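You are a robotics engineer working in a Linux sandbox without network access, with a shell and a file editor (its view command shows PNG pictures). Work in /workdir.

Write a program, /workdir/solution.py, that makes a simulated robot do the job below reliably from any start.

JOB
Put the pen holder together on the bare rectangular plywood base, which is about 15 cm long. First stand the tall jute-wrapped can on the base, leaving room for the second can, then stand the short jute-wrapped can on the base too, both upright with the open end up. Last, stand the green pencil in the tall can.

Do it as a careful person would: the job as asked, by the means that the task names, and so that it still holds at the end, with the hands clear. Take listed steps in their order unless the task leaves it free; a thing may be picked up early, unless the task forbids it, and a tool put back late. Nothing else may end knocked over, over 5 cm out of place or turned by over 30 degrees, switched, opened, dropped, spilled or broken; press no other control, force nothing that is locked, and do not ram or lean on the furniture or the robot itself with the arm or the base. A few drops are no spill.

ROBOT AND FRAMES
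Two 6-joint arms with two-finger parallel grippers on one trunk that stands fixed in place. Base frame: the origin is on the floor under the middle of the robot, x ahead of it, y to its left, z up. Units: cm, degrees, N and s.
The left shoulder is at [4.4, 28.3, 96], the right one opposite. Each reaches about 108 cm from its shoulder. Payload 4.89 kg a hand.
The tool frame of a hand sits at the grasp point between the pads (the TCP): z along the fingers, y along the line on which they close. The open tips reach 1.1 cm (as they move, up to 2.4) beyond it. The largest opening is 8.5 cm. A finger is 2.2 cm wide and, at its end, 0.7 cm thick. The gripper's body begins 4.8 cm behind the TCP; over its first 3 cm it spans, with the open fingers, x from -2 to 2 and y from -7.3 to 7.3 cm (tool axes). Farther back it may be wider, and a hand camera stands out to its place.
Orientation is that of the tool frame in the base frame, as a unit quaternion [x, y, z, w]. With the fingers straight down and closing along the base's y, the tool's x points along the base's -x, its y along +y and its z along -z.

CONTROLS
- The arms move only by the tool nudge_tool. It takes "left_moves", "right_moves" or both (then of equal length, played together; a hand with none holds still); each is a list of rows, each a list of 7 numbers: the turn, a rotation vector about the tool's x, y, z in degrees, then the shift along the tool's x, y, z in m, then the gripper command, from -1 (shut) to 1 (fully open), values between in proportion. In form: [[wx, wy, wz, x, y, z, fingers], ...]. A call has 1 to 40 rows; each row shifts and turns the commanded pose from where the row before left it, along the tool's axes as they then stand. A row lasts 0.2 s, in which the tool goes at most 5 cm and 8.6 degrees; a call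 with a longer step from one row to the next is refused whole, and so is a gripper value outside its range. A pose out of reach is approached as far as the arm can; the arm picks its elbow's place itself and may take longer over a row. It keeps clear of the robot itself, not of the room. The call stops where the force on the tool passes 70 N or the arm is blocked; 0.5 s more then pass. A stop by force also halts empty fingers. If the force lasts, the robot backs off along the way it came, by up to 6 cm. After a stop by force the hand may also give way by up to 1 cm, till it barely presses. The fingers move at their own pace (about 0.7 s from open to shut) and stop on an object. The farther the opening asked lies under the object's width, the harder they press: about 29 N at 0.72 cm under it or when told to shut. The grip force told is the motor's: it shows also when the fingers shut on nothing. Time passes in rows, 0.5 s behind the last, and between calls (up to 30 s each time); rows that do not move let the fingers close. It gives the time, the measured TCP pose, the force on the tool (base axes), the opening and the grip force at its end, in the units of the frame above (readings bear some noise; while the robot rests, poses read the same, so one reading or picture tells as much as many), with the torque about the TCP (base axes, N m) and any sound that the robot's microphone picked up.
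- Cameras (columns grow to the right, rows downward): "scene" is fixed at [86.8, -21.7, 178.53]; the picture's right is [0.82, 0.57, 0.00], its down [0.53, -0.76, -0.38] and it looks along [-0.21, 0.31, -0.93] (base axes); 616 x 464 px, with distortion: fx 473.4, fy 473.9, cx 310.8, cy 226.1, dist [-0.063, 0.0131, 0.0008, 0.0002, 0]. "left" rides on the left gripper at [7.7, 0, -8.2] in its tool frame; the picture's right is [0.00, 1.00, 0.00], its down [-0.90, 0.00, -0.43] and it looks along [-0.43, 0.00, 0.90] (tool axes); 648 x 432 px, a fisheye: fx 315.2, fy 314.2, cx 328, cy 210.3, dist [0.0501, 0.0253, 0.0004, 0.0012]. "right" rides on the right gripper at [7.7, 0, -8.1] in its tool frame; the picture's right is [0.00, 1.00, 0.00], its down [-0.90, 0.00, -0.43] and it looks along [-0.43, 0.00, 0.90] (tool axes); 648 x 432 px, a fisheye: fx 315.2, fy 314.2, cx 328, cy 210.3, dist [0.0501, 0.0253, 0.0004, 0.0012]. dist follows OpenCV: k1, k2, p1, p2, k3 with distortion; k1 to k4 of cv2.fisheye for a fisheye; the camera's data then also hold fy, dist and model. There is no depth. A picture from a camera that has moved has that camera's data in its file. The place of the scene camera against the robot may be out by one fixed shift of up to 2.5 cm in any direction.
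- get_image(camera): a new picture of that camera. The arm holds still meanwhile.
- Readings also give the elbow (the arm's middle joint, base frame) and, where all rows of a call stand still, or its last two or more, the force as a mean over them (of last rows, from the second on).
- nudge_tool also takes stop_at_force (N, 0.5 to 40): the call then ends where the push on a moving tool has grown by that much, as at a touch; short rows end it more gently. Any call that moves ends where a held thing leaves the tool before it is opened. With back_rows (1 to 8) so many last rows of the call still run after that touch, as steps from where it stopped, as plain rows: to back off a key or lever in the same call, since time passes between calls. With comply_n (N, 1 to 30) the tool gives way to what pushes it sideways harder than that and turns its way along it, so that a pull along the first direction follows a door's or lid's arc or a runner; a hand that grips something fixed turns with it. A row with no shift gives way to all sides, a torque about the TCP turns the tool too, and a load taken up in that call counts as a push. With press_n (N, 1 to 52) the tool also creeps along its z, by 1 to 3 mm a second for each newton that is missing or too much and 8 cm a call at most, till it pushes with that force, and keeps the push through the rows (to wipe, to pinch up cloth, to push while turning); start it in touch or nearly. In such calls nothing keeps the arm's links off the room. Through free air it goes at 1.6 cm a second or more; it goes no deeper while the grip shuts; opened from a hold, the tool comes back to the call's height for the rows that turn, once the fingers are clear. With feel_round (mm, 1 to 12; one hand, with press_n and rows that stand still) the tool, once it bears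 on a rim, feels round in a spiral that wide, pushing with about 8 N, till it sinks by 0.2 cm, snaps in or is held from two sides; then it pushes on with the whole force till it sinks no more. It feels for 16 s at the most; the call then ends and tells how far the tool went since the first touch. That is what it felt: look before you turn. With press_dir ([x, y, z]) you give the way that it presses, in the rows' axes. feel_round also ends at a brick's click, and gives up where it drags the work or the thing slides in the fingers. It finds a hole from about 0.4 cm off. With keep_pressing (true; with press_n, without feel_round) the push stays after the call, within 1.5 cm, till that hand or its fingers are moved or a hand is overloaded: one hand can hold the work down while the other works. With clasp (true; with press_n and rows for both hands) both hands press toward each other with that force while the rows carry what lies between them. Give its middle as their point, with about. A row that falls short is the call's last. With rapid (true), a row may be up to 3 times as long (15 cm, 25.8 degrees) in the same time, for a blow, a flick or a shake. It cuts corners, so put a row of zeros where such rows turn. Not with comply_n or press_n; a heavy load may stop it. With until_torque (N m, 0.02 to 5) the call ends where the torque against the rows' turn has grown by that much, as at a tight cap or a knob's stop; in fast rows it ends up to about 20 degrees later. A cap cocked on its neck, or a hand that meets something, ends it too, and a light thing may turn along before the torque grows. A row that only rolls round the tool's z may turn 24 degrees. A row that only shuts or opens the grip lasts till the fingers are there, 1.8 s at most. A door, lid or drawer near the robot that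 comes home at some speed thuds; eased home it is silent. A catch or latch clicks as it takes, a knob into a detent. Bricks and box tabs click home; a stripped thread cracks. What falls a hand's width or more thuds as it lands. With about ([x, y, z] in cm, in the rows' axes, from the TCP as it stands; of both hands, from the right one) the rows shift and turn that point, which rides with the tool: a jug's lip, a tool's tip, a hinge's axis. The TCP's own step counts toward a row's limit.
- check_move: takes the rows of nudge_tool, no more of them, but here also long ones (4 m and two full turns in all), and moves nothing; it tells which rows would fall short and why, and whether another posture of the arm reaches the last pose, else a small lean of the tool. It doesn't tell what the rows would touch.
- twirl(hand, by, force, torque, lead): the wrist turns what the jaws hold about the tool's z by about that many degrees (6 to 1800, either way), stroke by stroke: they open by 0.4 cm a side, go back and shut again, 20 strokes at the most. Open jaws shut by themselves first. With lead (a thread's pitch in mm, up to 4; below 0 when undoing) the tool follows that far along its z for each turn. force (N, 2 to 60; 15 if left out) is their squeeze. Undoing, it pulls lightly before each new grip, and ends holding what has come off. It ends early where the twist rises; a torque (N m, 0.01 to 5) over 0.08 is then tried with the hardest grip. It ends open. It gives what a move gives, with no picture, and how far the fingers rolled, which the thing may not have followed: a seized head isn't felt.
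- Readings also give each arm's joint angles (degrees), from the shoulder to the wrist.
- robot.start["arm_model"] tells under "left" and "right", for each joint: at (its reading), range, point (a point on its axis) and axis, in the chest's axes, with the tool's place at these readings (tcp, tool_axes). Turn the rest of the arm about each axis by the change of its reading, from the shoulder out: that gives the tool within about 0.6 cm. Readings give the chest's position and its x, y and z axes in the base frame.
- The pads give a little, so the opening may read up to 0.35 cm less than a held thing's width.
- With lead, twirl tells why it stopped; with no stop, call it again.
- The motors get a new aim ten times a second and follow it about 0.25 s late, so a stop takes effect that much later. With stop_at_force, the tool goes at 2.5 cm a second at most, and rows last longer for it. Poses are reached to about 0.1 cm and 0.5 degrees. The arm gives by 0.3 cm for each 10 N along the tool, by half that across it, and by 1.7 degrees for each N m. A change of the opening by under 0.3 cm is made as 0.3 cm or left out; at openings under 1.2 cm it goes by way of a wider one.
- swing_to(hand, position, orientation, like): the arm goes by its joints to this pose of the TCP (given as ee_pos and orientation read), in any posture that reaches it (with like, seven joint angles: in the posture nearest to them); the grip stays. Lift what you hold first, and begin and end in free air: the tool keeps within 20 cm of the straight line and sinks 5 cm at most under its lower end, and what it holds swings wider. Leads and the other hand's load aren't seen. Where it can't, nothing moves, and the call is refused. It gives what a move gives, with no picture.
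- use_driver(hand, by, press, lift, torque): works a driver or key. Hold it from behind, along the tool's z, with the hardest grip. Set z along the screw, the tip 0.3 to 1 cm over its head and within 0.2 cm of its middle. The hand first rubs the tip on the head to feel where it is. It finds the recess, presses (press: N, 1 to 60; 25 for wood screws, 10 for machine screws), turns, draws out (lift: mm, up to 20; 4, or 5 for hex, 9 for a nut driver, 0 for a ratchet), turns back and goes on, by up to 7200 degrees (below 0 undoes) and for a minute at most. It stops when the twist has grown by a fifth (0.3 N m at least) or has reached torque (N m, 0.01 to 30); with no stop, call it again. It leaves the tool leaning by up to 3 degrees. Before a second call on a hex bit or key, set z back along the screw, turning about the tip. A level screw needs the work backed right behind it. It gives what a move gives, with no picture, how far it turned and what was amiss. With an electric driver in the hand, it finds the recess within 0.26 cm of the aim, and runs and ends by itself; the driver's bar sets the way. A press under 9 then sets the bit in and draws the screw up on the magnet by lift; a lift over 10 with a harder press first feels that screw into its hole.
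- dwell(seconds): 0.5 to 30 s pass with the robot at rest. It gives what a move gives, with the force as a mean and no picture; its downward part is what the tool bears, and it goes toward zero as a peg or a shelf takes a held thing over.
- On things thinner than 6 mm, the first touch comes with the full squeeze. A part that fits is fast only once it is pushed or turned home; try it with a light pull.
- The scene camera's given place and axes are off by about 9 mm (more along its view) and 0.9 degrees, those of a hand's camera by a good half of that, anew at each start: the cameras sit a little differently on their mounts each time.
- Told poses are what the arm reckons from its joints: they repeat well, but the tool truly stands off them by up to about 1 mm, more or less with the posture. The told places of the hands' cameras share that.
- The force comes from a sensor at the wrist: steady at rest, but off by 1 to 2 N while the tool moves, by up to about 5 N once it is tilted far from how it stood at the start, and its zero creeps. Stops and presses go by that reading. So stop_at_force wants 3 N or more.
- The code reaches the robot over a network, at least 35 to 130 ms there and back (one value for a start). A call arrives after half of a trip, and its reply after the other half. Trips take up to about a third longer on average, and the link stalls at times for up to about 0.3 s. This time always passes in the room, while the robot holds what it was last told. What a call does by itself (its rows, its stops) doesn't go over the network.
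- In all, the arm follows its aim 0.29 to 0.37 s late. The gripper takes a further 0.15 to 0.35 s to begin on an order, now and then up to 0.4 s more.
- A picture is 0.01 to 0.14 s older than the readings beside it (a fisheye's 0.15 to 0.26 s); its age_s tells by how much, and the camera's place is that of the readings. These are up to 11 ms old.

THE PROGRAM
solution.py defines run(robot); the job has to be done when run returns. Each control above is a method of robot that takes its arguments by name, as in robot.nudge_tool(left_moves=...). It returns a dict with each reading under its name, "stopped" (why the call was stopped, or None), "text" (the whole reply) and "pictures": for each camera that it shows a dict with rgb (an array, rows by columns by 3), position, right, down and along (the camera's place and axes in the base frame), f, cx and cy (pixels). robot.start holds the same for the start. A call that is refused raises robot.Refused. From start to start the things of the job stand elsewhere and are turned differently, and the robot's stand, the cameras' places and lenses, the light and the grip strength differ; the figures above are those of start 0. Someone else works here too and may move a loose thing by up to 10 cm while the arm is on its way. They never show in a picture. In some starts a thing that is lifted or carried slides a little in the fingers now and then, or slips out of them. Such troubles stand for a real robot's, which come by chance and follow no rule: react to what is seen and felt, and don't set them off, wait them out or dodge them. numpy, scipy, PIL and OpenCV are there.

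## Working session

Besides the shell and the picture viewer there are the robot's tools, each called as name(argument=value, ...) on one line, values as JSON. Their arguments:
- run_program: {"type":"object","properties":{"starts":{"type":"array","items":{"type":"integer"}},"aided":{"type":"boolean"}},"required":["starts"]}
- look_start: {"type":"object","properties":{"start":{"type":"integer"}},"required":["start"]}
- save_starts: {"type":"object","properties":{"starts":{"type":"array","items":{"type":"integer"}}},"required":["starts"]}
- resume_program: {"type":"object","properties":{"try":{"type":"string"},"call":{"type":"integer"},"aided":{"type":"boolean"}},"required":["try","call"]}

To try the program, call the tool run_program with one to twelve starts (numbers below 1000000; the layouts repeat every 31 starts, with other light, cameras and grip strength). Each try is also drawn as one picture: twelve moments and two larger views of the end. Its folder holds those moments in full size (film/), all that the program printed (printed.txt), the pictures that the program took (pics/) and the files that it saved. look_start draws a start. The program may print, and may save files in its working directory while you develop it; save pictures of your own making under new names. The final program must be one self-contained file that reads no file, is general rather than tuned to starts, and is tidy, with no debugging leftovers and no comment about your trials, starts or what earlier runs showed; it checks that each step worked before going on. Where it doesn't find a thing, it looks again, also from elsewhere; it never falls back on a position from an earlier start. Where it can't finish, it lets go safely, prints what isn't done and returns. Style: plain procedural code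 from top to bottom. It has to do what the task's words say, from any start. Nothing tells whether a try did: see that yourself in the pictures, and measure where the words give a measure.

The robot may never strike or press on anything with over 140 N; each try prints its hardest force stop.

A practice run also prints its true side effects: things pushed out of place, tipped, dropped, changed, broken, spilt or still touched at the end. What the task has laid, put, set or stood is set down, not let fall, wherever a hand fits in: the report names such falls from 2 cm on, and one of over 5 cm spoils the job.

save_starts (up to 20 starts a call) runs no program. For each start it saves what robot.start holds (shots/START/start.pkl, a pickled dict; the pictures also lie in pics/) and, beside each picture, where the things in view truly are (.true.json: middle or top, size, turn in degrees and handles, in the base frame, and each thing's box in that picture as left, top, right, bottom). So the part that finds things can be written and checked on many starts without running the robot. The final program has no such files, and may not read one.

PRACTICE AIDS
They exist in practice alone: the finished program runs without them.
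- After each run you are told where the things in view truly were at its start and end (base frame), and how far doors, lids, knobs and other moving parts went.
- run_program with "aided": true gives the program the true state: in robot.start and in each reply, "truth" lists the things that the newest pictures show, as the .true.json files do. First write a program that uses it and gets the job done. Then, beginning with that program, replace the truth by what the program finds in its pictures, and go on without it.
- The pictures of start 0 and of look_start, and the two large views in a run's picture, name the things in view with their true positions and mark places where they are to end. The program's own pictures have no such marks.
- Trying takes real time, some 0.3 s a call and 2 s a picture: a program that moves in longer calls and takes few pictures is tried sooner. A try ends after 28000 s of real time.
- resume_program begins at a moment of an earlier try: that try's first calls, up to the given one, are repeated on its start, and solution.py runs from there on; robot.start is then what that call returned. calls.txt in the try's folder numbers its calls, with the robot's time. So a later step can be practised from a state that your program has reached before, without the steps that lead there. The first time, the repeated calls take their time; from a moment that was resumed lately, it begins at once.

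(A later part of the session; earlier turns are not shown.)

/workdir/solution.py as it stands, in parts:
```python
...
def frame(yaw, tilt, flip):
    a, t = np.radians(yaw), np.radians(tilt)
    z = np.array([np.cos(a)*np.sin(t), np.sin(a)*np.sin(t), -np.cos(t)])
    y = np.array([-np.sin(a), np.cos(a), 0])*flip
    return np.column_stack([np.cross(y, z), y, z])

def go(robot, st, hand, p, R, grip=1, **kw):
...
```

View /workdir/runs/002_start0/film.png

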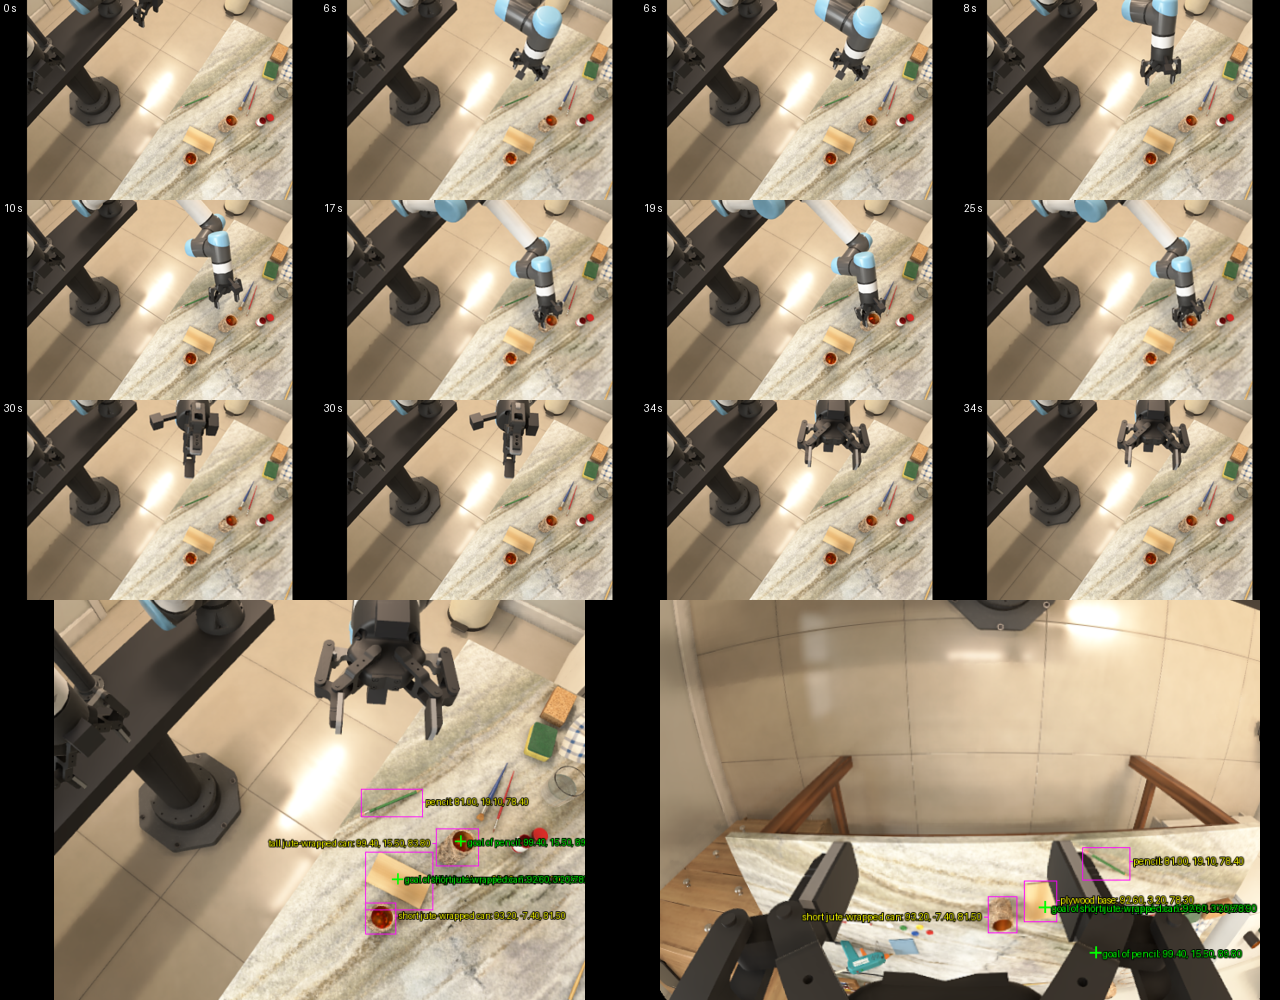

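```bash
mkdir -p /workdir/src; cd /workdir/src; cat > a_head.py <<'E'
"""Puts the pen holder together: the tall can and the short can on the base, the pencil in the tall can.

Lengths are in cm, angles in degrees, places in the base frame.
A hand's pose is [x, y, z, heading, pitch]; the line on which the fingers close stays level. The heading is
the side on which the hand's camera stands, and a positive pitch tilts the fingers from straight down toward it.
A thing's place is (centre, axis); the axis points to a can's open end, along the pencil or along the base.
All that is known about the robot and the table is kept in one dict, `world`.
"""
import itertools

import cv2
import numpy as np
from scipy.ndimage import map_coordinates
from scipy.optimize import least_squares
from scipy.spatial import cKDTree
from scipy.spatial.transform import Rotation

HANDS = ("left", "right")
UP = np.array([0.0, 0.0, 1.0])
FULL_OPENING = 8.5

TALL, SHORT, PENCIL, BASE = "tall can", "short can", "pencil", "base"
CANS = (TALL, SHORT)
LENGTH = {TALL: 11.7, SHORT: 7.0, PENCIL: 17.2, BASE: 14.0}
RADIUS = {TALL: 2.85, SHORT: 2.8, PENCIL: 0.38}
BASE_WIDTH, BASE_THICKNESS = 8.0, 0.6
CAN_FLOOR = 0.2
SLOT_OFFSET = 3.35  # from the middle of the base to the middle of each can


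# ---------------------------------------------------------------- geometry

def unit(v):
    return v / (np.linalg.norm(v, axis=-1, keepdims=True) + 1e-12)


def level(angle):
    """The level unit vector with this bearing."""
    a = np.radians(angle)
    return np.stack([np.cos(a), np.sin(a), np.zeros_like(a)], axis=-1)


def bearing(v):
    return np.degrees(np.arctan2(v[..., 1], v[..., 0]))


def wrap(angle):
    return (angle + 180) % 360 - 180


def flat_distance(a, b):
    return np.linalg.norm(a[..., :2] - b[..., :2], axis=-1)


def tool_axes(pose):
    """The tool's x, y and z as columns, for one pose or many."""
    ahead, pitch = level(pose[..., 3]), np.radians(pose[..., 4:5])
    x = ahead * np.cos(pitch) + UP * np.sin(pitch)
    z = ahead * np.sin(pitch) - UP * np.cos(pitch)
    return np.stack([x, np.cross(z, x), z], axis=-1)


def shifted(pose, shift):
    moved = np.array(pose, float)
    moved[..., :3] += shift
    return moved


def is_upright(place):
    return abs(place[1][2]) > 0.7


E
cat > c_plan.py <<'E'
# ---------------------------------------------------------------- reach and clearance

def arm_dimensions(start, hand):
    model = start["arm_model"][hand]
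    point, axis = np.array(model["point"]), np.array(model["axis"])
    return {
        "foot": point[0] + start["chest position"],
        "upper": np.linalg.norm(np.cross(point[3] - point[1], axis[1])),
        "fore": np.linalg.norm(np.cross(point[4] - point[3], axis[1])),
        "side": (point[5] - point[0]) @ axis[1],
        "link": abs((point[6] - point[5]) @ axis[5]),
        "tool": abs((model["tcp"] - point[5]) @ axis[6]),
    }


def arm_posture(arm, poses):
    """For each pose: the degrees left to the nearest limit of the arm, and points along its wrist and forearm."""
    axes = tool_axes(poses)
    x, z = axes[..., 0], axes[..., 2]
    wrist = poses[:, :3] - arm["tool"] * z
    offset = np.clip(arm["side"] / flat_distance(wrist, arm["foot"]), -1, 1)
    swing = bearing(wrist - arm["foot"]) - np.degrees(np.arcsin(offset))
    normal = level(swing + 90)
    link = unit(np.cross(z, normal))
    knuckle = wrist - arm["link"] * link
    fore_end = knuckle - arm["side"] * normal
    span = np.linalg.norm(fore_end - arm["foot"], axis=1)
    upper, fore = arm["upper"], arm["fore"]
    bend = np.degrees(np.arccos(np.clip((span**2 - upper**2 - fore**2) / (2 * upper * fore), -1, 1)))
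    roll = np.degrees(np.arctan2(np.sum(np.cross(link, x) * z, axis=1), -np.sum(link * x, axis=1)))
    turned = poses[:, 3] - 180 - swing
    roll = turned + wrap(roll - turned)
    sideways = np.degrees(np.arcsin(np.clip(np.abs(np.sum(z * normal, axis=1)), 0, 1)))
    inward = np.degrees(np.arctan2(-np.sum(z * level(swing), axis=1), -z[:, 2]))
    slack = np.min([bend - 8, 150 - bend, 2 * (172 - np.abs(roll)), 65 - sideways, 50 - inward], axis=0)

    line = unit(fore_end - arm["foot"])
    along = np.minimum((span**2 + upper**2 - fore**2) / (2 * span), upper)[:, None]
    elbow = arm["foot"] + along * line + np.sqrt(upper**2 - along**2) * np.cross(line, normal)
    points = [wrist - 2 * z, (wrist + knuckle) / 2, knuckle - 2 * link, (knuckle + fore_end) / 2]
    points += [fore_end + share * (elbow - fore_end) for share in np.linspace(0, 0.75, 6)]
    return slack, np.stack(points, axis=1)


def tip_reach(opening):
    """How far the fingertips reach beyond the TCP."""
    return 2.4 - 1.3 * (opening / FULL_OPENING) ** 2


def hand_spheres(opening):
    """Spheres [x, y, z, radius] in the tool frame that cover the fingers, the gripper and its camera."""
    half, tip = opening / 2, tip_reach(opening)
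    side = [[x, half + 0.35, tip - back, 0.55] for x in (-0.6, 0.6) for back in (0.55, 1.5, 2.5)]
    side += [[0, half + 0.8, tip - 3.8, 1.4], [0, half + 1.6, tip - 5.5, 1.7], [0, half / 2 + 3.6, tip - 7.5, 1.9],
             [0, 5.4, -8.8, 2.0], [0, 2.4, -6.8, 2.3], [-4.5, 1, -9.8, 2.2], [-4.5, 1, -12.5, 2.2]]
    middle = [[0, 0, -6.8, 2.3], [8.3, 0, -9.5, 2.4], [5.3, 0, -11, 1.6]] + [[0, 0, z, 4.4] for z in (-11.5, -16, -21)]
    return np.vstack([side, np.multiply(side, [1, -1, 1, 1]), middle])


def rod_points(name, place, inset=0.0):
    """Points on the wall of a can or the pencil, or that much inside it."""
    centre, axis = place
    u = unit(np.cross(axis, level(0.0) if is_upright(place) else UP))
    turns = np.linspace(0, 2 * np.pi, 3 if name == PENCIL else 16, endpoint=False)[:, None]
    ring = (RADIUS[name] - inset) * (np.cos(turns) * u + np.sin(turns) * np.cross(axis, u))
    steps = np.linspace(-1, 1, int(LENGTH[name] / 1.2))[:, None, None] * (LENGTH[name] / 2 - inset)
    return (centre + steps * axis + ring).reshape(-1, 3)


def obstacles(world, places, without=None):
    """A search tree of points on the clutter and on the cans and the pencil at these places."""
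    rods = [rod_points(name, place) for name, place in places.items() if name not in (BASE, without)]
    return cKDTree(np.vstack([np.zeros((1, 3)), world["clutter"]] + rods))


def pose_costs(world, hand, poses, spheres, tree, room):
    """How awkward each pose is: infinite out of reach or in collision, high with less than `room` to spare."""
    slack, links = arm_posture(world["arm"][hand], poses)
    costs = np.full(len(poses), np.inf)
    able = slack > 0
    if not able.any():
        return costs
    poses, slack, links = poses[able], slack[able], links[able]
    centres = poses[:, None, :3] + np.einsum("nij,kj->nki", tool_axes(poses), spheres[:, :3])
    hand_gap = np.min(tree.query(centres, distance_upper_bound=10)[0] - spheres[:, 3], axis=1)
    link_gap = np.min(tree.query(links, distance_upper_bound=12)[0], axis=1) - 5.5
    gap = np.minimum(hand_gap, link_gap)
    heights = centres[..., 2] - spheres[:, 3] - world["table"]
    body_height = heights[:, spheres[:, 3] > 1.5].min(axis=1)
    link_height = links[..., 2].min(axis=1) - 4.5 - world["table"]
    cost = (np.maximum(1 - slack / 25, 0) ** 2 * 6 + np.maximum(1 - gap / room, 0) ** 2 * 12
            + np.maximum(1 - link_height / 10, 0) ** 2 * 8 + np.maximum(1 - body_height / 3, 0) ** 2 * 6)
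    clear = (gap > 0.3) & (link_height > 1.5) & (body_height > 0.6) & (heights.min(axis=1) > -0.3)
    costs[able] = np.where(clear, cost, np.inf)
    return costs


# ---------------------------------------------------------------- planning

def holds(name):
    """Ways to hold a thing: [how far up its axis, the hand's pitch if the thing stood upright, cost]."""
    if name == PENCIL:
        standing = [[5.4, pitch, abs(pitch - 72) / 8] for pitch in range(37, 80, 7)]
    else:
        standing = [[LENGTH[name] / 2 - 2.6, pitch, abs(pitch - 35) / 15] for pitch in range(0, 64, 7)]
    lying = [[0, side * 90 + tilt, 2 + abs(tilt) / 15] for side in (1, -1) for tilt in range(-50, 51, 10)]
    return np.array(standing + lying, float)


def stand_off(name, poses, upright, share=1.0):
    """Where the hand comes from before it takes a thing, and goes back to after letting go."""
    back = -tool_axes(poses)[..., 2]
    if name == PENCIL:
        return shifted(poses, share * (5 * back + 4 * UP))
    return shifted(poses, share * (8 * back + (1.5 if upright else 4) * UP))


def working_opening(name):
    return 3.0 if name == PENCIL else FULL_OPENING


def release_opening(name):
    return 2 * RADIUS[name] + 1.6


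def grasps(world, name, place, tree, opening):
    """All clear poses in which a hand holds the thing at this place, as rows [pose, hand, hold, cost]."""
    centre, axis = place
    upright = is_upright(place)
    rows = []
    for index, (up_axis, pitch, cost) in enumerate(holds(name)):
        if upright:
            headings = np.arange(-45, 406, 7.5) if up_axis else []
        else:
            headings = bearing(axis * np.sign(pitch + 0.5)) + np.array([0, 360])
            pitch -= 90 * np.sign(pitch + 0.5)
        rows += [[*(centre + up_axis * axis), heading, pitch, 0, index, cost] for heading in headings]
    rows = np.array(rows)
    if name == PENCIL:
        axes = tool_axes(rows)
        tilt = np.radians(rows[:, 4:5] - 90 * upright)
        corner = tip_reach(0.8) * axes[..., 2] - 1.1 * np.sign(tilt) * axes[..., 0]
        rows[:, :3] -= corner + 0.28 * (np.sin(tilt) * axes[..., 0] - np.cos(tilt) * axes[..., 2])
    found = []
    for index, hand in enumerate(HANDS):
        able = rows.copy()
        able[:, 5] = index
        for share in (0, 0.3, 0.6, 1):
            poses = stand_off(name, able[:, :5], upright, share)
            able[:, 7] += pose_costs(world, hand, poses, hand_spheres(opening), tree, 2.5) * (0.2 if share else 1)
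            able = able[np.isfinite(able[:, 7])]
        found.append(able)
    return np.vstack(found)


def best_pair(takes, puts):
    """The cheapest take and put with the same hand and hold, as (cost, take, put)."""
    if len(takes) == 0 or len(puts) == 0:
        return np.inf, None, None
    same = np.all(takes[:, None, 5:7] == puts[None, :, 5:7], axis=2)
    turn = np.abs(takes[:, None, 3] - puts[None, :, 3])
    cost = np.where(same, takes[:, None, 7] + puts[None, :, 7] + (turn / 90) ** 2, np.inf)
    i, j = np.unravel_index(np.argmin(cost), cost.shape)
    return cost[i, j], takes[i], puts[j]


def ways_to_take(world, name, place, tree):
    ends = (1, -1) if name == PENCIL and not is_upright(place) else (1,)
    return np.vstack([grasps(world, name, (place[0], end * place[1]), tree, working_opening(name)) for end in ends])


def resting_places(world, places, name):
    """Free places on the table, easy to reach for both hands, where a thing can be put down for a new grip."""
    taken = [rod_points(other, place) for other, place in places.items() if other not in (BASE, name)]
    taken = cKDTree(np.vstack(taken + [base_outline(places[BASE])[0], world["not_bare"]])[:, :2])
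    if is_upright(places[name]) and name != PENCIL:
        options = [(spot + UP * LENGTH[name] / 2, UP) for spot in world["spots"]]
    else:
        options = [(spot + UP * RADIUS[name], level(turn)) for spot in world["spots"] for turn in (100.0, 180.0, 260.0)]
    costs = []
    for place in options:
        room = taken.query(rod_points(name, place)[:, :2])[0].min()
        reach = max(flat_distance(place[0], world["arm"][hand]["foot"]) for hand in HANDS)
        costs.append(reach - 3 * min(room, 8) if room > 2 else np.inf)
    return [options[i] for i in np.argsort(costs)[:12] if np.isfinite(costs[i])]


def plan_transfer(world, places, name, goal):
    """The next pick and place on a thing's way to its goal, as (cost, take, put, resting place or None)."""
    regrip_cost = 12
    tree = obstacles(world, places, without=name)
    takes = ways_to_take(world, name, places[name], tree)
    puts = grasps(world, name, goal, tree, release_opening(name))
    best = (*best_pair(takes, puts), None)
    if len(takes) and len(puts) and best[0] > regrip_cost + takes[:, 7].min() + puts[:, 7].min():
        for rest in resting_places(world, places, name):
            between = ways_to_take(world, name, rest, tree)
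            cost, take, put = best_pair(takes, between)
            cost += regrip_cost + best_pair(between, puts)[0]
            if cost < best[0]:
                best = (cost, take, put, rest)
    return best


def goal_place(world, places, name, tall_end):
    """Where a thing belongs, with the tall can toward the end of the base that `tall_end` points to."""
    if name == PENCIL:
        return places[TALL][0] + UP * (CAN_FLOOR + (LENGTH[PENCIL] - LENGTH[TALL]) / 2), UP
    centre, axis = places[BASE]
    side = (1 if axis @ tall_end > 0 else -1) * (1 if name == TALL else -1)
    height = world["table"] + BASE_THICKNESS + LENGTH[name] / 2
    return np.append((centre + side * SLOT_OFFSET * axis)[:2], height), UP


def choose_tall_end(world):
    """The end of the base for the tall can that makes the whole job easiest."""
    ends, totals = [world["places"][BASE][1], -world["places"][BASE][1]], []
    for end in ends:
        places, total = dict(world["places"]), 0
        for name in (TALL, SHORT, PENCIL):
            goal = goal_place(world, places, name, end)
            if name in places:
                total += min(plan_transfer(world, places, name, goal)[0], 1000)
            places[name] = goal
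        totals.append(total)
    return ends[np.argmin(totals)]


def pose_distance(a, b):
    return np.linalg.norm((b - a) * [1, 1, 1, 0.2, 0.3])


def plan_route(world, hand, goal):
    """Waypoints that take the hand and its load to the goal, clear of everything; None if there are none."""
    start, foot = hand_pose(world, hand), world["arm"][hand]["foot"]
    spheres = hand_spheres(max(world["reading"][hand + "_opening"], world["opening"][hand]))
    if world["held"]:
        load = rod_points(*world["held"], inset=0.3)
        spheres = np.vstack([spheres, np.column_stack([load, np.full(len(load), 0.3)])])
    tree = obstacles(world, world["places"])
    routes = []
    for lift, pull, swerve, pitch in itertools.product((0, 4, 9, 15, 24), (0, 8, 18, 32), (0, 8, -8, 16, -16), (1, 0)):
        vias = [shifted(end, pull * level(bearing(foot - end[:3]))) * [1, 1, 1, 1, pitch] for end in (start, goal)]
        for via in vias:
            via[2] = max(via[2], min(start[2], goal[2]) + lift)
        middle = shifted((vias[0] + vias[1]) / 2, swerve * level(bearing(goal - start) + 90))
        route = [start, vias[0], middle, vias[1], goal]
        routes.append((sum(map(pose_distance, route, route[1:])) + (2 * lift if world["held"] else 0), route))
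    best_cost, best = np.inf, None
    for length, route in sorted(routes, key=lambda entry: entry[0]):
        if length >= best_cost:
            break
        legs = [np.linspace(a, b, int(np.ceil(pose_distance(a, b) / 1.5)) + 1)[1:] for a, b in zip(route, route[1:])]
        poses = np.vstack(legs + [goal])
        if arm_posture(world["arm"][hand], poses)[0].min() > 0:
            cost = length + pose_costs(world, hand, poses, spheres, tree, 4.0).sum()
            if cost < best_cost:
                best_cost, best = cost, route[1:]
    return best


# ---------------------------------------------------------------- moving

def hand_frame(world, hand):
    reading = world["reading"]
    return np.array(reading[hand + "_ee_pos"]), Rotation.from_quat(reading[hand + "_orientation"]).as_matrix()


def hand_pose(world, hand):
    position, axes = hand_frame(world, hand)
    heading = world["heading"][hand] + wrap(bearing(axes[:, 1]) + 90 - world["heading"][hand])
    return np.array([*position, heading, np.degrees(np.arctan2(axes[2, 0], -axes[2, 2]))])


def move(world, hand, waypoints, step=4.0, **options):
    """Goes through the waypoints, at most `step` cm a row, easing in and out. Returns why it stopped, or None."""
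    path = np.vstack([hand_pose(world, hand), *waypoints])
    legs = np.diff(path, axis=0)
    effort = np.maximum(np.linalg.norm(legs[:, :3], axis=1) / step, np.linalg.norm(legs[:, 3:], axis=1) / 7)
    marks = np.append(0, np.cumsum(effort + 1e-6))
    ramp = [0.3, 0.7] if step > 1 else []
    pace = np.cumsum(ramp + [1] * max(int(marks[-1]) + 1 - len(ramp), 0) + ramp[::-1])
    poses = np.column_stack([np.interp(pace / pace[-1] * marks[-1], marks, column) for column in path.T])
    position, axes = hand_frame(world, hand)
    fingers = 2 * world["opening"][hand] / FULL_OPENING - 1
    rows = []
    for pose in poses:
        turn = Rotation.from_matrix(axes.T @ tool_axes(pose)).as_rotvec(degrees=True)
        turn *= min(1, 8.5 / (np.linalg.norm(turn) + 1e-9))
        rows.append(np.r_[turn, (pose[:3] - position) @ axes / 100, fingers].tolist())
        position, axes = pose[:3], axes @ Rotation.from_rotvec(turn, degrees=True).as_matrix()
    for first in range(0, len(rows), 40):
        world["reading"] = world["robot"].nudge_tool(**{hand + "_moves": rows[first:first + 40]}, **options)
        played = poses[first:first + 40]
        position, axes = hand_frame(world, hand)
        misses = np.linalg.norm(played[:, :3] - position, axis=1) + 10 * np.abs(tool_axes(played) - axes).sum((1, 2))
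        world["heading"][hand] = played[np.argmin(misses), 3]
        if world["reading"]["stopped"]:
            break
    return world["reading"]["stopped"]


def travel(world, hand, goal):
    """Goes to the goal by a clear route; tells whether it got there."""
    route = plan_route(world, hand, goal)
    if route is None or move(world, hand, route, step=2.5 if world["held"] else 4.0):
        return False
    return pose_distance(hand_pose(world, hand), goal) < 1.5


def set_fingers(world, hand, opening):
    world["opening"][hand] = opening
    row = [0.0] * 6 + [2 * opening / FULL_OPENING - 1]
    world["reading"] = world["robot"].nudge_tool(**{hand + "_moves": [row] * 3})


def park(world, hand):
    """Draws the hand back in front of its own shoulder, out of the way of the other arm and the scene camera."""
    pose = hand_pose(world, hand)
    foot = world["arm"][hand]["foot"]
    goal = np.array([foot[0] + 48, 0.9 * foot[1], world["table"] + 32, np.clip(pose[3], 50, 310), 0])
    if flat_distance(pose, goal) > 3:
        travel(world, hand, goal)


E
cat > t1.py <<'E'
exec(open('/workdir/src/a_head.py').read()); exec(open('/workdir/src/c_plan.py').read())
import pickle,json
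st=pickle.load(open('/workdir/shots/0/start.pkl','rb'))
for h in HANDS: print(arm_dimensions(st,h))
arm=arm_dimensions(st,'left')
P=np.array([[75,20,108,160,-10],[80,20,106,270,0],[80,15,106,310,30],[99.3,15.5,86.8,325,45],[80,0,140,120,-90.]])
print(arm_posture(arm,P)[0])
ims=[]
for f,R,pp in [('030',tool_axes(np.array([0,0,0,300,90.]))@Rotation.from_euler('z',90,degrees=True).as_matrix(),P[4]),('032',tool_axes(P[4]),P[4]),('021',tool_axes(P[3]),shifted(P[3],3*UP))]:
    c=json.load(open(f'/workdir/runs/002_start0/pics/{f}_scene.json')); im=cv2.imread(f'/workdir/runs/002_start0/pics/{f}_scene.png')
    im=((im/255.)**.6*255).astype(np.uint8)
    im=cv2.resize(im,None,fx=3,fy=3,interpolation=cv2.INTER_CUBIC)
    S=hand_spheres(8.5 if f!='021' else 5.7); C=S[:,:3]@R.T+pp[:3]
    L=arm_posture(arm,pp[None])[1][0]; C=np.vstack([C,L]); r=np.r_[S[:,3],[4.5]*len(L)]
    q=(C-c['position'])@np.array([c['right'],c['down'],c['along']]).T
    for a,rr in zip(q,r):
        x=a[:2]/a[2]; x*=1+c['dist'][0]*(x@x)
        cv2.circle(im,(int(3*(x[0]*c['f']+c['cx'])),int(3*(x[1]*c['f']+c['cy']))),int(3*rr*c['f']/a[2]),(0,255,0),1)
    ims.append(im[0:600,850:1450] if f!='021' else im[300:900,1080:1680])
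cv2.imwrite('/workdir/pics/s.jpg',cv2.resize(np.hstack(ims),None,fx=.8,fy=.8,interpolation=cv2.INTER_AREA))
E
python t1.py
```

```text
{'foot': array([ 6.01, 41.98, 96.01]), 'upper': np.float64(42.498992818874285), 'fore': np.float64(39.196566712152226), 'side': np.float64(-13.39732), 'link': np.float64(10.006621999999998), 'tool': np.float64(24.206598)}
{'foot': array([  6.01, -42.02,  96.01]), 'upper': np.float64(42.49983552388692), 'fore': np.float64(39.20838830017655), 'side': np.float64(13.401527000000002), 'link': np.float64(9.997479999999996), 'tool': np.float64(24.202971)}
[59.71694553 41.04279024 43.80911012 32.74823943 11.92871964]
```

View /workdir/pics/s.jpg

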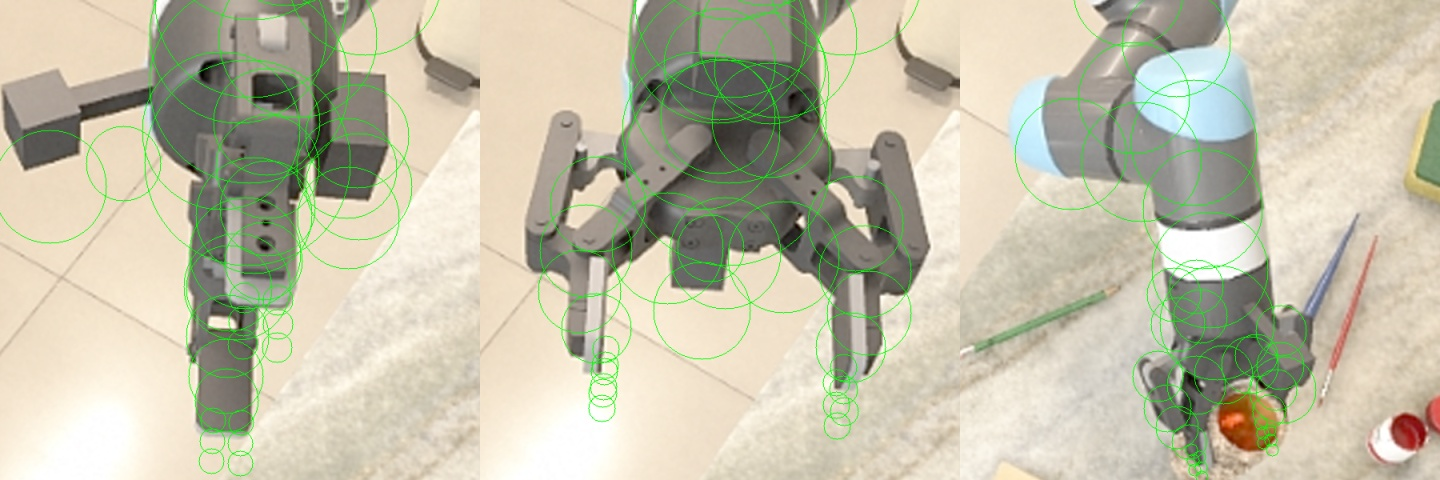

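```bash
cd /workdir/src; python - <<'E'
s=open('c_plan.py').read()
s=s.replace("""    side = [[x, half + 0.35, tip - back, 0.55] for x in (-0.6, 0.6) for back in (0.55, 1.5, 2.5)]
    side += [[0, half + 0.8, tip - 3.8, 1.4], [0, half + 1.6, tip - 5.5, 1.7], [0, half / 2 + 3.6, tip - 7.5, 1.9],
             [0, 5.4, -8.8, 2.0], [0, 2.4, -6.8, 2.3], [-4.5, 1, -9.8, 2.2], [-4.5, 1, -12.5, 2.2]]""",
"""    side = [[x, half + radius - 0.1, tip - back, radius]
            for x in (-0.55, 0.55) for back, radius in ((0.55, 0.55), (1.5, 0.75), (2.6, 0.8))]
    side += [[0, half + 0.8, tip - 3.8, 1.4], [0, half + 1.8, tip - 5.6, 1.8], [0, half / 2 + 3.7, tip - 7.5, 1.9],
             [0, 5.4, -8.8, 2.0], [0, 2.4, -6.8, 2.3], [-4.5, 1, -9.5, 2.2], [-4.5, 1, -12.5, 2.2]]""")
open('c_plan.py','w').write(s)
E
cat > b_truth.py <<'E'
KEY = {'tall jute-wrapped can': TALL, 'short jute-wrapped can': SHORT, 'pencil': PENCIL, 'plywood base': BASE}
def base_outline(place):
    centre, axis = place
    across = np.cross(UP, axis)
    points, normals = [], []
    for normal, reach, along, length in ((axis, LENGTH[BASE], across, BASE_WIDTH), (across, BASE_WIDTH, axis, LENGTH[BASE])):
        for sign in (1, -1):
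            for s in np.arange(0.5, length - 0.4, 0.5) - length / 2:
                points.append(centre + sign * normal * reach / 2 + s * along); normals.append(sign * normal)
    return np.array(points), np.array(normals)

def look(world, *cameras):
    robot = world["robot"]
    world["reading"] = robot.dwell(seconds=0.5)
    seen = set()
    for camera in cameras:
        for t in robot.get_image(camera=camera)["truth"]:
            name = KEY.get(t["name"])
            if name and not (world["held"] and world["held"][0] == name):
                axis = UP if name in CANS else level(t["yaw"])
                if name == PENCIL and t['tilt'] > 50 and t['centre'][2] > 84: axis = UP
                world["places"][name] = (np.array(t["centre"]), axis); seen.add(name)
    return seen

def survey(world):
    world["table"] = 78.0
    world["clutter"] = np.zeros((0, 3)); world["not_bare"] = np.zeros((0, 3))
    world["spots"] = np.array([[x, y, 78.0] for x in range(80, 96, 4) for y in range(-20, 21, 4)])
    look(world, "scene")
    mid = np.mean([p[0] for p in world["places"].values()], axis=0)
    for hand in HANDS[::-1]:
        s = 1 if hand == "left" else -1
        for x, y, z, turn, pitch in ((72, 18, 112, -15, -10), (80, 14, 103, 60, 5), (82, 12, 101, 135, 30)):
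            pose = np.array([x, s * y, z, 180 + s * turn, pitch], float)
            print('survey', travel(world, hand, pose))
            look(world, hand)
        world["hand"] = hand
        if hand == "right": park(world, hand)

def search(world, name):
    return name in look(world, "scene")

E
cat > d_job.py <<'E'
# ---------------------------------------------------------------- the job

def use_hand(world, hand):
    """Only one hand is over the table at a time."""
    if world["hand"] not in (None, hand):
        park(world, world["hand"])
    world["hand"] = hand


def place_change(a, b, name):
    """The largest distance between matching ends of a thing at two places."""
    turn = min(np.linalg.norm(a[1] - b[1]), np.linalg.norm(a[1] + b[1]))
    return np.linalg.norm(a[0] - b[0]) + turn * LENGTH[name] / 2


def is_holding(world, hand, name):
    return abs(world["reading"][hand + "_opening"] - 2 * RADIUS[name]) < (0.4 if name == PENCIL else 0.6)


def lower_to_touch(world, hand, pose, margin):
    """Goes down slowly through the pose, at most `margin` beyond it; tells whether it felt a touch."""
    return bool(move(world, hand, [shifted(pose, -margin * UP)], step=0.12, stop_at_force=3.5))


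def pick(world, name):
    """Plans the transfer, checks the thing's place from close by and lifts it. Returns (put, rest), or None."""
    places = world["places"]
    for _ in range(5):
        planned = places[name]
        cost, take, put, rest = plan_transfer(world, places, name, goal_place(world, places, name, world["tall_end"]))
        print('plan', name, round(cost, 1), take, put, rest)
        if take is None:
            return None
        hand = HANDS[int(take[5])]
        use_hand(world, hand)
        world["opening"][hand] = FULL_OPENING
        if not travel(world, hand, stand_off(name, take[:5], is_upright(planned))):
            print('no route')
            return None
        if name not in look(world, hand):
            return None
        if place_change(planned, places[name], name) < 0.3:
            break
    else:
        return None
    pose = take[:5]
    if name == PENCIL:
        set_fingers(world, hand, working_opening(name))
        move(world, hand, [shifted(pose, 0.8 * UP)], step=2)
        print('touch', lower_to_touch(world, hand, pose, 0.6), hand_pose(world, hand) - pose, world['reading'][hand + '_force'])
        move(world, hand, [shifted(hand_pose(world, hand), 0.2 * UP)], step=0.5)
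    else:
        move(world, hand, [pose], step=2)
    set_fingers(world, hand, 0.0)
    print('opening', world['reading'][hand + '_opening'], world['reading'][hand + '_force'])
    if not is_holding(world, hand, name):
        set_fingers(world, hand, working_opening(name))
        move(world, hand, [stand_off(name, pose, is_upright(planned))], step=2)
        return None
    centre, axis = places.pop(name)
    position, axes = hand_frame(world, hand)
    if name == PENCIL and axis @ level(pose[3]) * holds(name)[int(take[6]), 1] < 0:
        axis = -axis
    world["held"] = (name, ((centre - position) @ axes * [1, 0, 1], unit(axis @ axes * [1, 0, 1])))
    move(world, hand, [shifted(hand_pose(world, hand), 2.5 * UP)], step=1.5)
    return put[:5], rest


def put_down(world, name, pose, rest):
    hand, places = world["hand"], world["places"]
    hover = (LENGTH[TALL] + 1.5 if name == PENCIL and rest is None else 1.8) * UP
    look(world, hand, "scene")
    for _ in range(2):
        goal = rest or goal_place(world, places, name, world["tall_end"])
        pose = np.r_[goal[0] - tool_axes(pose) @ world["held"][1][0], pose[3:]]
        ok = travel(world, hand, shifted(pose, hover))
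        if not is_holding(world, hand, name):
            print("lost", name); world["held"] = None
            move(world, hand, [shifted(hand_pose(world, hand), 8 * UP)], step=2)
            return False
        if not ok: print("no route for put")
        if _ == 0: look(world, hand, "scene")
    move(world, hand, [shifted(pose, 0.7 * UP)], step=1.5)
    print('touch', lower_to_touch(world, hand, pose, 0.6), hand_pose(world, hand) - pose, world['reading'][hand + '_force'])
    set_fingers(world, hand, release_opening(name))
    world["held"] = None
    places[name] = goal
    move(world, hand, [stand_off(name, hand_pose(world, hand), is_upright(goal))], step=2)
    set_fingers(world, hand, FULL_OPENING)
    look(world, hand)
    return rest is None


def run(robot):
    np.set_printoptions(precision=2, suppress=True, linewidth=200)
    world = {
        "robot": robot, "reading": robot.start, "hand": None, "held": None, "places": {},
        "arm": {hand: arm_dimensions(robot.start, hand) for hand in HANDS},
        "heading": dict.fromkeys(HANDS, 180.0), "opening": dict.fromkeys(HANDS, FULL_OPENING),
    }
    survey(world)
    world["tall_end"] = choose_tall_end(world)
    for name in (TALL, SHORT, PENCIL):
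        for _ in range(4):
            plan = pick(world, name)
            if plan and put_down(world, name, *plan):
                break
            search(world, name)
    park(world, world["hand"])
    look(world, "scene")
E
cat > e_dev.py <<'E'


# ---- development wrapper (not part of the final program)
import pickle, time
_run = run
_KEY = {'tall jute-wrapped can': TALL, 'short jute-wrapped can': SHORT, 'pencil': PENCIL, 'plywood base': BASE}
class _Spy:
    def __init__(s, r):
        s.r = r; s.start = r.start; s.Refused = r.Refused; s.n = 0; s.last = {}; s.rd = r.start; s.log = []
        s.note('start', r.start, {})
    def note(s, fn, out, kw):
        import sys
        f = sys._getframe(2); w = None; stack = []
        while f:
            w = w or f.f_locals.get('world'); stack.append(f.f_code.co_name); f = f.f_back
        stack = '<'.join(stack[:stack.index('run')]) if 'run' in stack else ''
        if 'left_ee_pos' in out: s.rd = out
        h = w and w['hand']
        if out.get('stopped') and 'as much as was asked' not in out['stopped']: print(f'  #{s.n} STOP', stack, out['stopped'])
        for line in out['text'].splitlines():
            if 'sound' in line or 'heard' in line: print(f'  #{s.n}', line)
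        for t in out.get('truth') or []:
            n = _KEY.get(t['name'], t['name']); v = (t['centre'], t.get('yaw'), t.get('tilt'))
            if n in s.last and s.last[n] != v:
                extra = ''
                if h:
                    R = Rotation.from_quat(s.rd[h + '_orientation']).as_matrix()
                    extra = f"in {h} {np.round((np.array(t['centre']) - s.rd[h + '_ee_pos']) @ R, 2)} open {s.rd[h + '_opening']}"
                print(f"  #{s.n} t={s.rd['time_s']} {stack}: TRUE {n} {v} {t.get('foot_top_z')} {extra}")
            s.last[n] = v
        if out.get('pictures'):
            s.log.append(dict(n=s.n, stack=stack, pictures=out['pictures'], truth=out.get('truth'), held=w and w['held'],
                              places=w and dict(w['places']), reading={k: v for k, v in s.rd.items() if k not in ('pictures', 'truth')}))
    def __getattr__(s, fn):
        def call(**kw):
            out = getattr(s.r, fn)(**kw); s.n += 1; s.note(fn, out, kw); return out
        return call
def run(robot):
    np.set_printoptions(precision=2, suppress=True, linewidth=200)
    spy = _Spy(robot)
    try: _run(spy)
    finally:
        pickle.dump(spy.log, open('log.pkl', 'wb'))
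        print('cpu', round(time.process_time(), 1)); print(' ' * 3000)
E
cat a_head.py b_truth.py c_plan.py d_job.py e_dev.py > ../solution.py
cat > t2.py <<'E'
for f in 'a_head b_truth c_plan'.split(): exec(open(f'/workdir/src/{f}.py').read())
import pickle,json,time
np.set_printoptions(precision=0, suppress=True, linewidth=200)
for s in range(20):
    st=pickle.load(open(f'/workdir/shots/{s}/start.pkl','rb'))
    world=dict(table=78.,clutter=np.zeros((0,3)),not_bare=np.zeros((0,3)),arm={h:arm_dimensions(st,h) for h in HANDS},places={},spots=np.array([[x, y, 78.0] for x in range(80, 96, 4) for y in range(-20, 21, 4)]))
    for t in json.load(open(f'/workdir/shots/{s}/pics/000_scene.true.json'))['things']:
        n=KEY[t['name']]; world['places'][n]=(np.array(t['centre']),UP if n in CANS else level(t['yaw']))
    t0=time.time(); end=choose_tall_end(world); o=f'{s} {time.time()-t0:.1f}s'
    pl=dict(world['places'])
    for n in (TALL,SHORT,PENCIL):
        g=goal_place(world,pl,n,end); c,a,b,r=plan_transfer(world,pl,n,g); pl[n]=g
        o+=f' | {c:.1f} '+('' if a is None else f'{"LR"[int(a[5])]} {a[3:5]}>{b[3:5]} {"relay" if r else ""}')
    print(o)
E
python t2.py
```

```text
0 0.1s | 0.0 L [15. 35.]>[15. 35.]  | 0.1 L [ 0. 35.]>[ 8. 35.]  | 6.5 L [ 58. -25.]>[15. 65.] 
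1 0.2s | 0.0 L [322.  35.]>[315.  35.]  | 0.1 L [292.  35.]>[270.  35.]  | 8.1 L [183. -25.]>[308.  65.] 
2 0.4s | 1.4 L [322.  42.]>[315.  42.]  | 3.1 R [75. 42.]>[82. 42.]  | 6.5 L [263. -25.]>[300.  65.] 
3 0.6s | 0.0 L [ 0. 35.]>[ 0. 35.]  | 2.6 R [22. 42.]>[38. 42.]  | 6.6 L [249. -25.]>[300.  65.] 
4 0.6s | 0.0 L [15. 35.]>[15. 35.]  | 0.1 R [338.  35.]>[360.  35.]  | 8.5 R [260. -32.]>[345.  58.] 
5 0.2s | 0.0 L [315.  35.]>[315.  35.]  | 0.1 R [338.  35.]>[338.  35.]  | 6.9 L [232. -25.]>[308.  65.] 
6 0.2s | 0.0 L [15. 35.]>[15. 35.]  | 0.5 R [98. 35.]>[105.  35.]  | 8.0 R [174. -25.]>[52. 65.] 
7 0.2s | 0.0 L [292.  35.]>[292.  35.]  | 0.0 R [38. 35.]>[38. 35.]  | 7.5 L [312. -25.]>[308.  65.] 
8 0.2s | 0.0 L [22. 35.]>[22. 35.]  | 0.0 R [105.  35.]>[105.  35.]  | 7.0 L [ 90. -25.]>[15. 65.] 
9 0.1s | 3.1 L [322.  49.]>[330.  49.]  | 2.6 L [-8. 42.]>[15. 42.]  | 8.5 L [299. -18.]>[315.  72.] 
10 0.2s | 0.0 R [45. 35.]>[45. 35.]  | 0.0 L [300.  35.]>[300.  35.]  | 8.2 L [175. -25.]>[300.  65.] 
11 0.1s | 3.1 R [45. 49.]>[38. 49.]  | 0.0 R [345.  35.]>[345.  35.]  | 7.1 R [ 83. -25.]>[45. 65.] 
12 0.2s | 0.0 L [30. 35.]>[30. 35.]  | 0.1 R [338.  35.]>[360.  35.]  | 6.8 L [263. -25.]>[315.  65.] 
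13 0.2s | 0.0 L [22. 35.]>[22. 35.]  | 0.0 R [90. 35.]>[90. 35.]  | 6.5 L [260. -25.]>[308.  65.] 
14 0.4s | 0.0 L [315.  35.]>[315.  35.]  | 12.2 R [30. 35.]>[30. 35.] relay | 7.5 L [116. -25.]>[22. 65.] 
15 0.1s | 0.0 L [322.  35.]>[322.  35.]  | 0.1 R [45. 35.]>[45. 35.]  | 10.6 R [242. -25.]>[52. 65.] 
16 0.2s | 0.0 L [15. 35.]>[15. 35.]  | 1.8 L [300.  42.]>[300.  42.]  | 9.8 R [221. -25.]>[52. 65.] 
17 0.2s | 0.0 R [52. 35.]>[52. 35.]  | 0.0 L [ 0. 35.]>[ 0. 35.]  | 6.4 L [269. -25.]>[308.  65.] 
18 0.2s | 0.0 L [15. 35.]>[15. 35.]  | 0.0 L [22. 35.]>[22. 35.]  | 8.7 L [181. -25.]>[322.  65.] 
19 0.2s | 2.2 L [330.  49.]>[315.  49.]  | 0.0 L [308.  35.]>[308.  35.]  | 7.6 R [149. -25.]>[52. 65.] 
```

run_program(starts=[0,1,2,9,14,16], aided=true)

```text
start 0: the program ran to its end; ended at 137 s after 91 calls; force stops 0; side effects: none; picture: runs/003_start0/film.png
truly, at the start (base frame, cm): tall jute-wrapped can middle [99.3, 15.5, 83.8], turned 171.0 degrees; plywood base middle [92.6, 3.2, 78.3], turned -174.0 degrees; short jute-wrapped can middle [93.2, -7.4, 81.5], turned 21.0 degrees; pencil middle [81.0, 19.1, 78.4], turned 58.0 degrees
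truly, at the end (base frame, cm): tall jute-wrapped can middle [96.4, 3.6, 84.4], turned 173.0 degrees; plywood base middle [92.6, 3.2, 78.3], turned -174.0 degrees; short jute-wrapped can middle [89.2, 2.9, 82.1], turned 29.0 degrees; pencil middle [97.6, 2.5, 88.1], turned -43.0 degrees
truly, parts that move: glue gun trigger turns from 0 (shut) to 24 (open) degrees: -0 at the start, -0 to -0 on the way, -0 at the end

start 1: the program ran to its end; ended at 145 s after 102 calls; force stops 0; side effects: none; picture: runs/003_start1/film.png
truly, at the start (base frame, cm): tall jute-wrapped can middle [98.7, 2.4, 83.8], turned -135.0 degrees; plywood base middle [84.0, 3.0, 78.3], turned 77.0 degrees; short jute-wrapped can middle [80.1, -26.0, 81.5], turned 89.0 degrees; pencil middle [83.6, -9.8, 78.4], turned -177.0 degrees
truly, at the end (base frame, cm): tall jute-wrapped can middle [83.2, -0.3, 84.4], turned -143.0 degrees; plywood base middle [84.0, 3.0, 78.3], turned 77.0 degrees; short jute-wrapped can middle [84.7, 6.2, 82.1], turned 67.0 degrees; pencil middle [83.2, -1.9, 88.1], turned -92.0 degrees
truly, parts that move: glue gun trigger turns from 0 (shut) to 24 (open) degrees: -0 at the start, -0 to -0 on the way, -0 at the end; loaded hot glue stick slides from 0 (shut) to 46 (open) mm: 0 at the start, 0 to 0 on the way, 0 at the end

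start 2: the program ran to its end; ended at 159 s after 104 calls; force stops 0; side effects: none; picture: runs/003_start2/film.png
truly, at the start (base frame, cm): tall jute-wrapped can middle [104.0, 11.3, 83.8], turned -165.0 degrees; plywood base middle [97.0, -13.1, 78.3], turned -70.0 degrees; short jute-wrapped can middle [72.1, -9.8, 81.5], turned 100.0 degrees; pencil middle [66.1, 13.9, 78.4], turned -97.0 degrees
truly, at the end (base frame, cm): tall jute-wrapped can middle [95.9, -10.0, 84.4], turned -172.0 degrees; plywood base middle [97.0, -13.1, 78.3], turned -70.0 degrees; short jute-wrapped can middle [98.2, -16.2, 82.1], turned 107.0 degrees; pencil middle [95.7, -8.2, 88.1], turned 110.0 degrees
truly, parts that move: glue gun trigger turns from 0 (shut) to 24 (open) degrees: -0 at the start, -0 to -0 on the way, -0 at the end; loaded hot glue stick slides from 0 (shut) to 46 (open) mm: 0 at the start, 0 to 0 on the way, 0 at the end

start 9: the program ran to its end; ended at 147 s after 92 calls; force stops 0; side effects: none; picture: runs/003_start9/film.png
truly, at the start (base frame, cm): tall jute-wrapped can middle [71.9, 34.8, 83.8], turned -11.0 degrees; plywood base middle [105.5, 12.9, 78.3], turned 37.0 degrees; short jute-wrapped can middle [88.4, -18.9, 81.5], turned -74.0 degrees; pencil middle [73.6, 4.8, 78.4], turned 119.0 degrees
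truly, at the end (base frame, cm): tall jute-wrapped can middle [108.0, 14.9, 84.4], turned -6.0 degrees; plywood base middle [105.5, 12.9, 78.3], turned 37.0 degrees; short jute-wrapped can middle [102.8, 10.8, 82.1], turned -51.0 degrees; pencil middle [109.1, 13.6, 88.1], turned 128.0 degrees
truly, parts that move: glue gun trigger turns from 0 (shut) to 24 (open) degrees: -0 at the start, -0 to -0 on the way, -0 at the end; loaded hot glue stick slides from 0 (shut) to 46 (open) mm: 0 at the start, 0 to 0 on the way, 0 at the end

start 14: the program ran to its end; ended at 179 s after 115 calls; force stops 0; side effects: none; picture: runs/003_start14/film.png
truly, at the start (base frame, cm): tall jute-wrapped can middle [71.4, 18.3, 83.8], turned 110.0 degrees; plywood base middle [98.4, 14.3, 78.3], turned -40.0 degrees; short jute-wrapped can middle [103.1, -10.6, 81.5], turned 166.0 degrees; pencil middle [78.3, 2.1, 78.4], turned 116.0 degrees
truly, at the end (base frame, cm): tall jute-wrapped can middle [101.1, 12.1, 84.4], turned 111.0 degrees; plywood base middle [98.4, 14.3, 78.3], turned -40.0 degrees; short jute-wrapped can middle [95.8, 16.4, 82.1], turned 166.0 degrees; pencil middle [99.8, 10.9, 88.1], turned -148.0 degrees
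truly, parts that move: glue gun trigger turns from 0 (shut) to 24 (open) degrees: -0 at the start, -0 to -0 on the way, -0 at the end; loaded hot glue stick slides from 0 (shut) to 46 (open) mm: 0 at the start, 0 to 0 on the way, 0 at the end

start 16: the program ran to its end; ended at 158 s after 93 calls; force stops 0; side effects: none; picture: runs/003_start16/film.png
truly, at the start (base frame, cm): tall jute-wrapped can middle [80.3, 18.4, 83.8], turned 72.0 degrees; plywood base middle [97.5, 12.7, 78.3], turned 120.0 degrees; short jute-wrapped can middle [76.5, -35.0, 81.5], turned -20.0 degrees; pencil middle [84.6, -21.6, 78.4], turned 41.0 degrees
truly, at the end (base frame, cm): tall jute-wrapped can middle [99.2, 9.9, 84.4], turned 73.0 degrees; plywood base middle [97.5, 12.7, 78.3], turned 120.0 degrees; short jute-wrapped can middle [95.5, 16.0, 82.1], turned -22.0 degrees; pencil middle [100.2, 11.2, 88.1], turned -129.0 degrees
truly, parts that move: glue gun trigger turns from 0 (shut) to 24 (open) degrees: -0 at the start, -0 to -0 on the way, -0 at the end; loaded hot glue stick slides from 0 (shut) to 46 (open) mm: 0 at the start, 0 to 0 on the way, 0 at the end
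```

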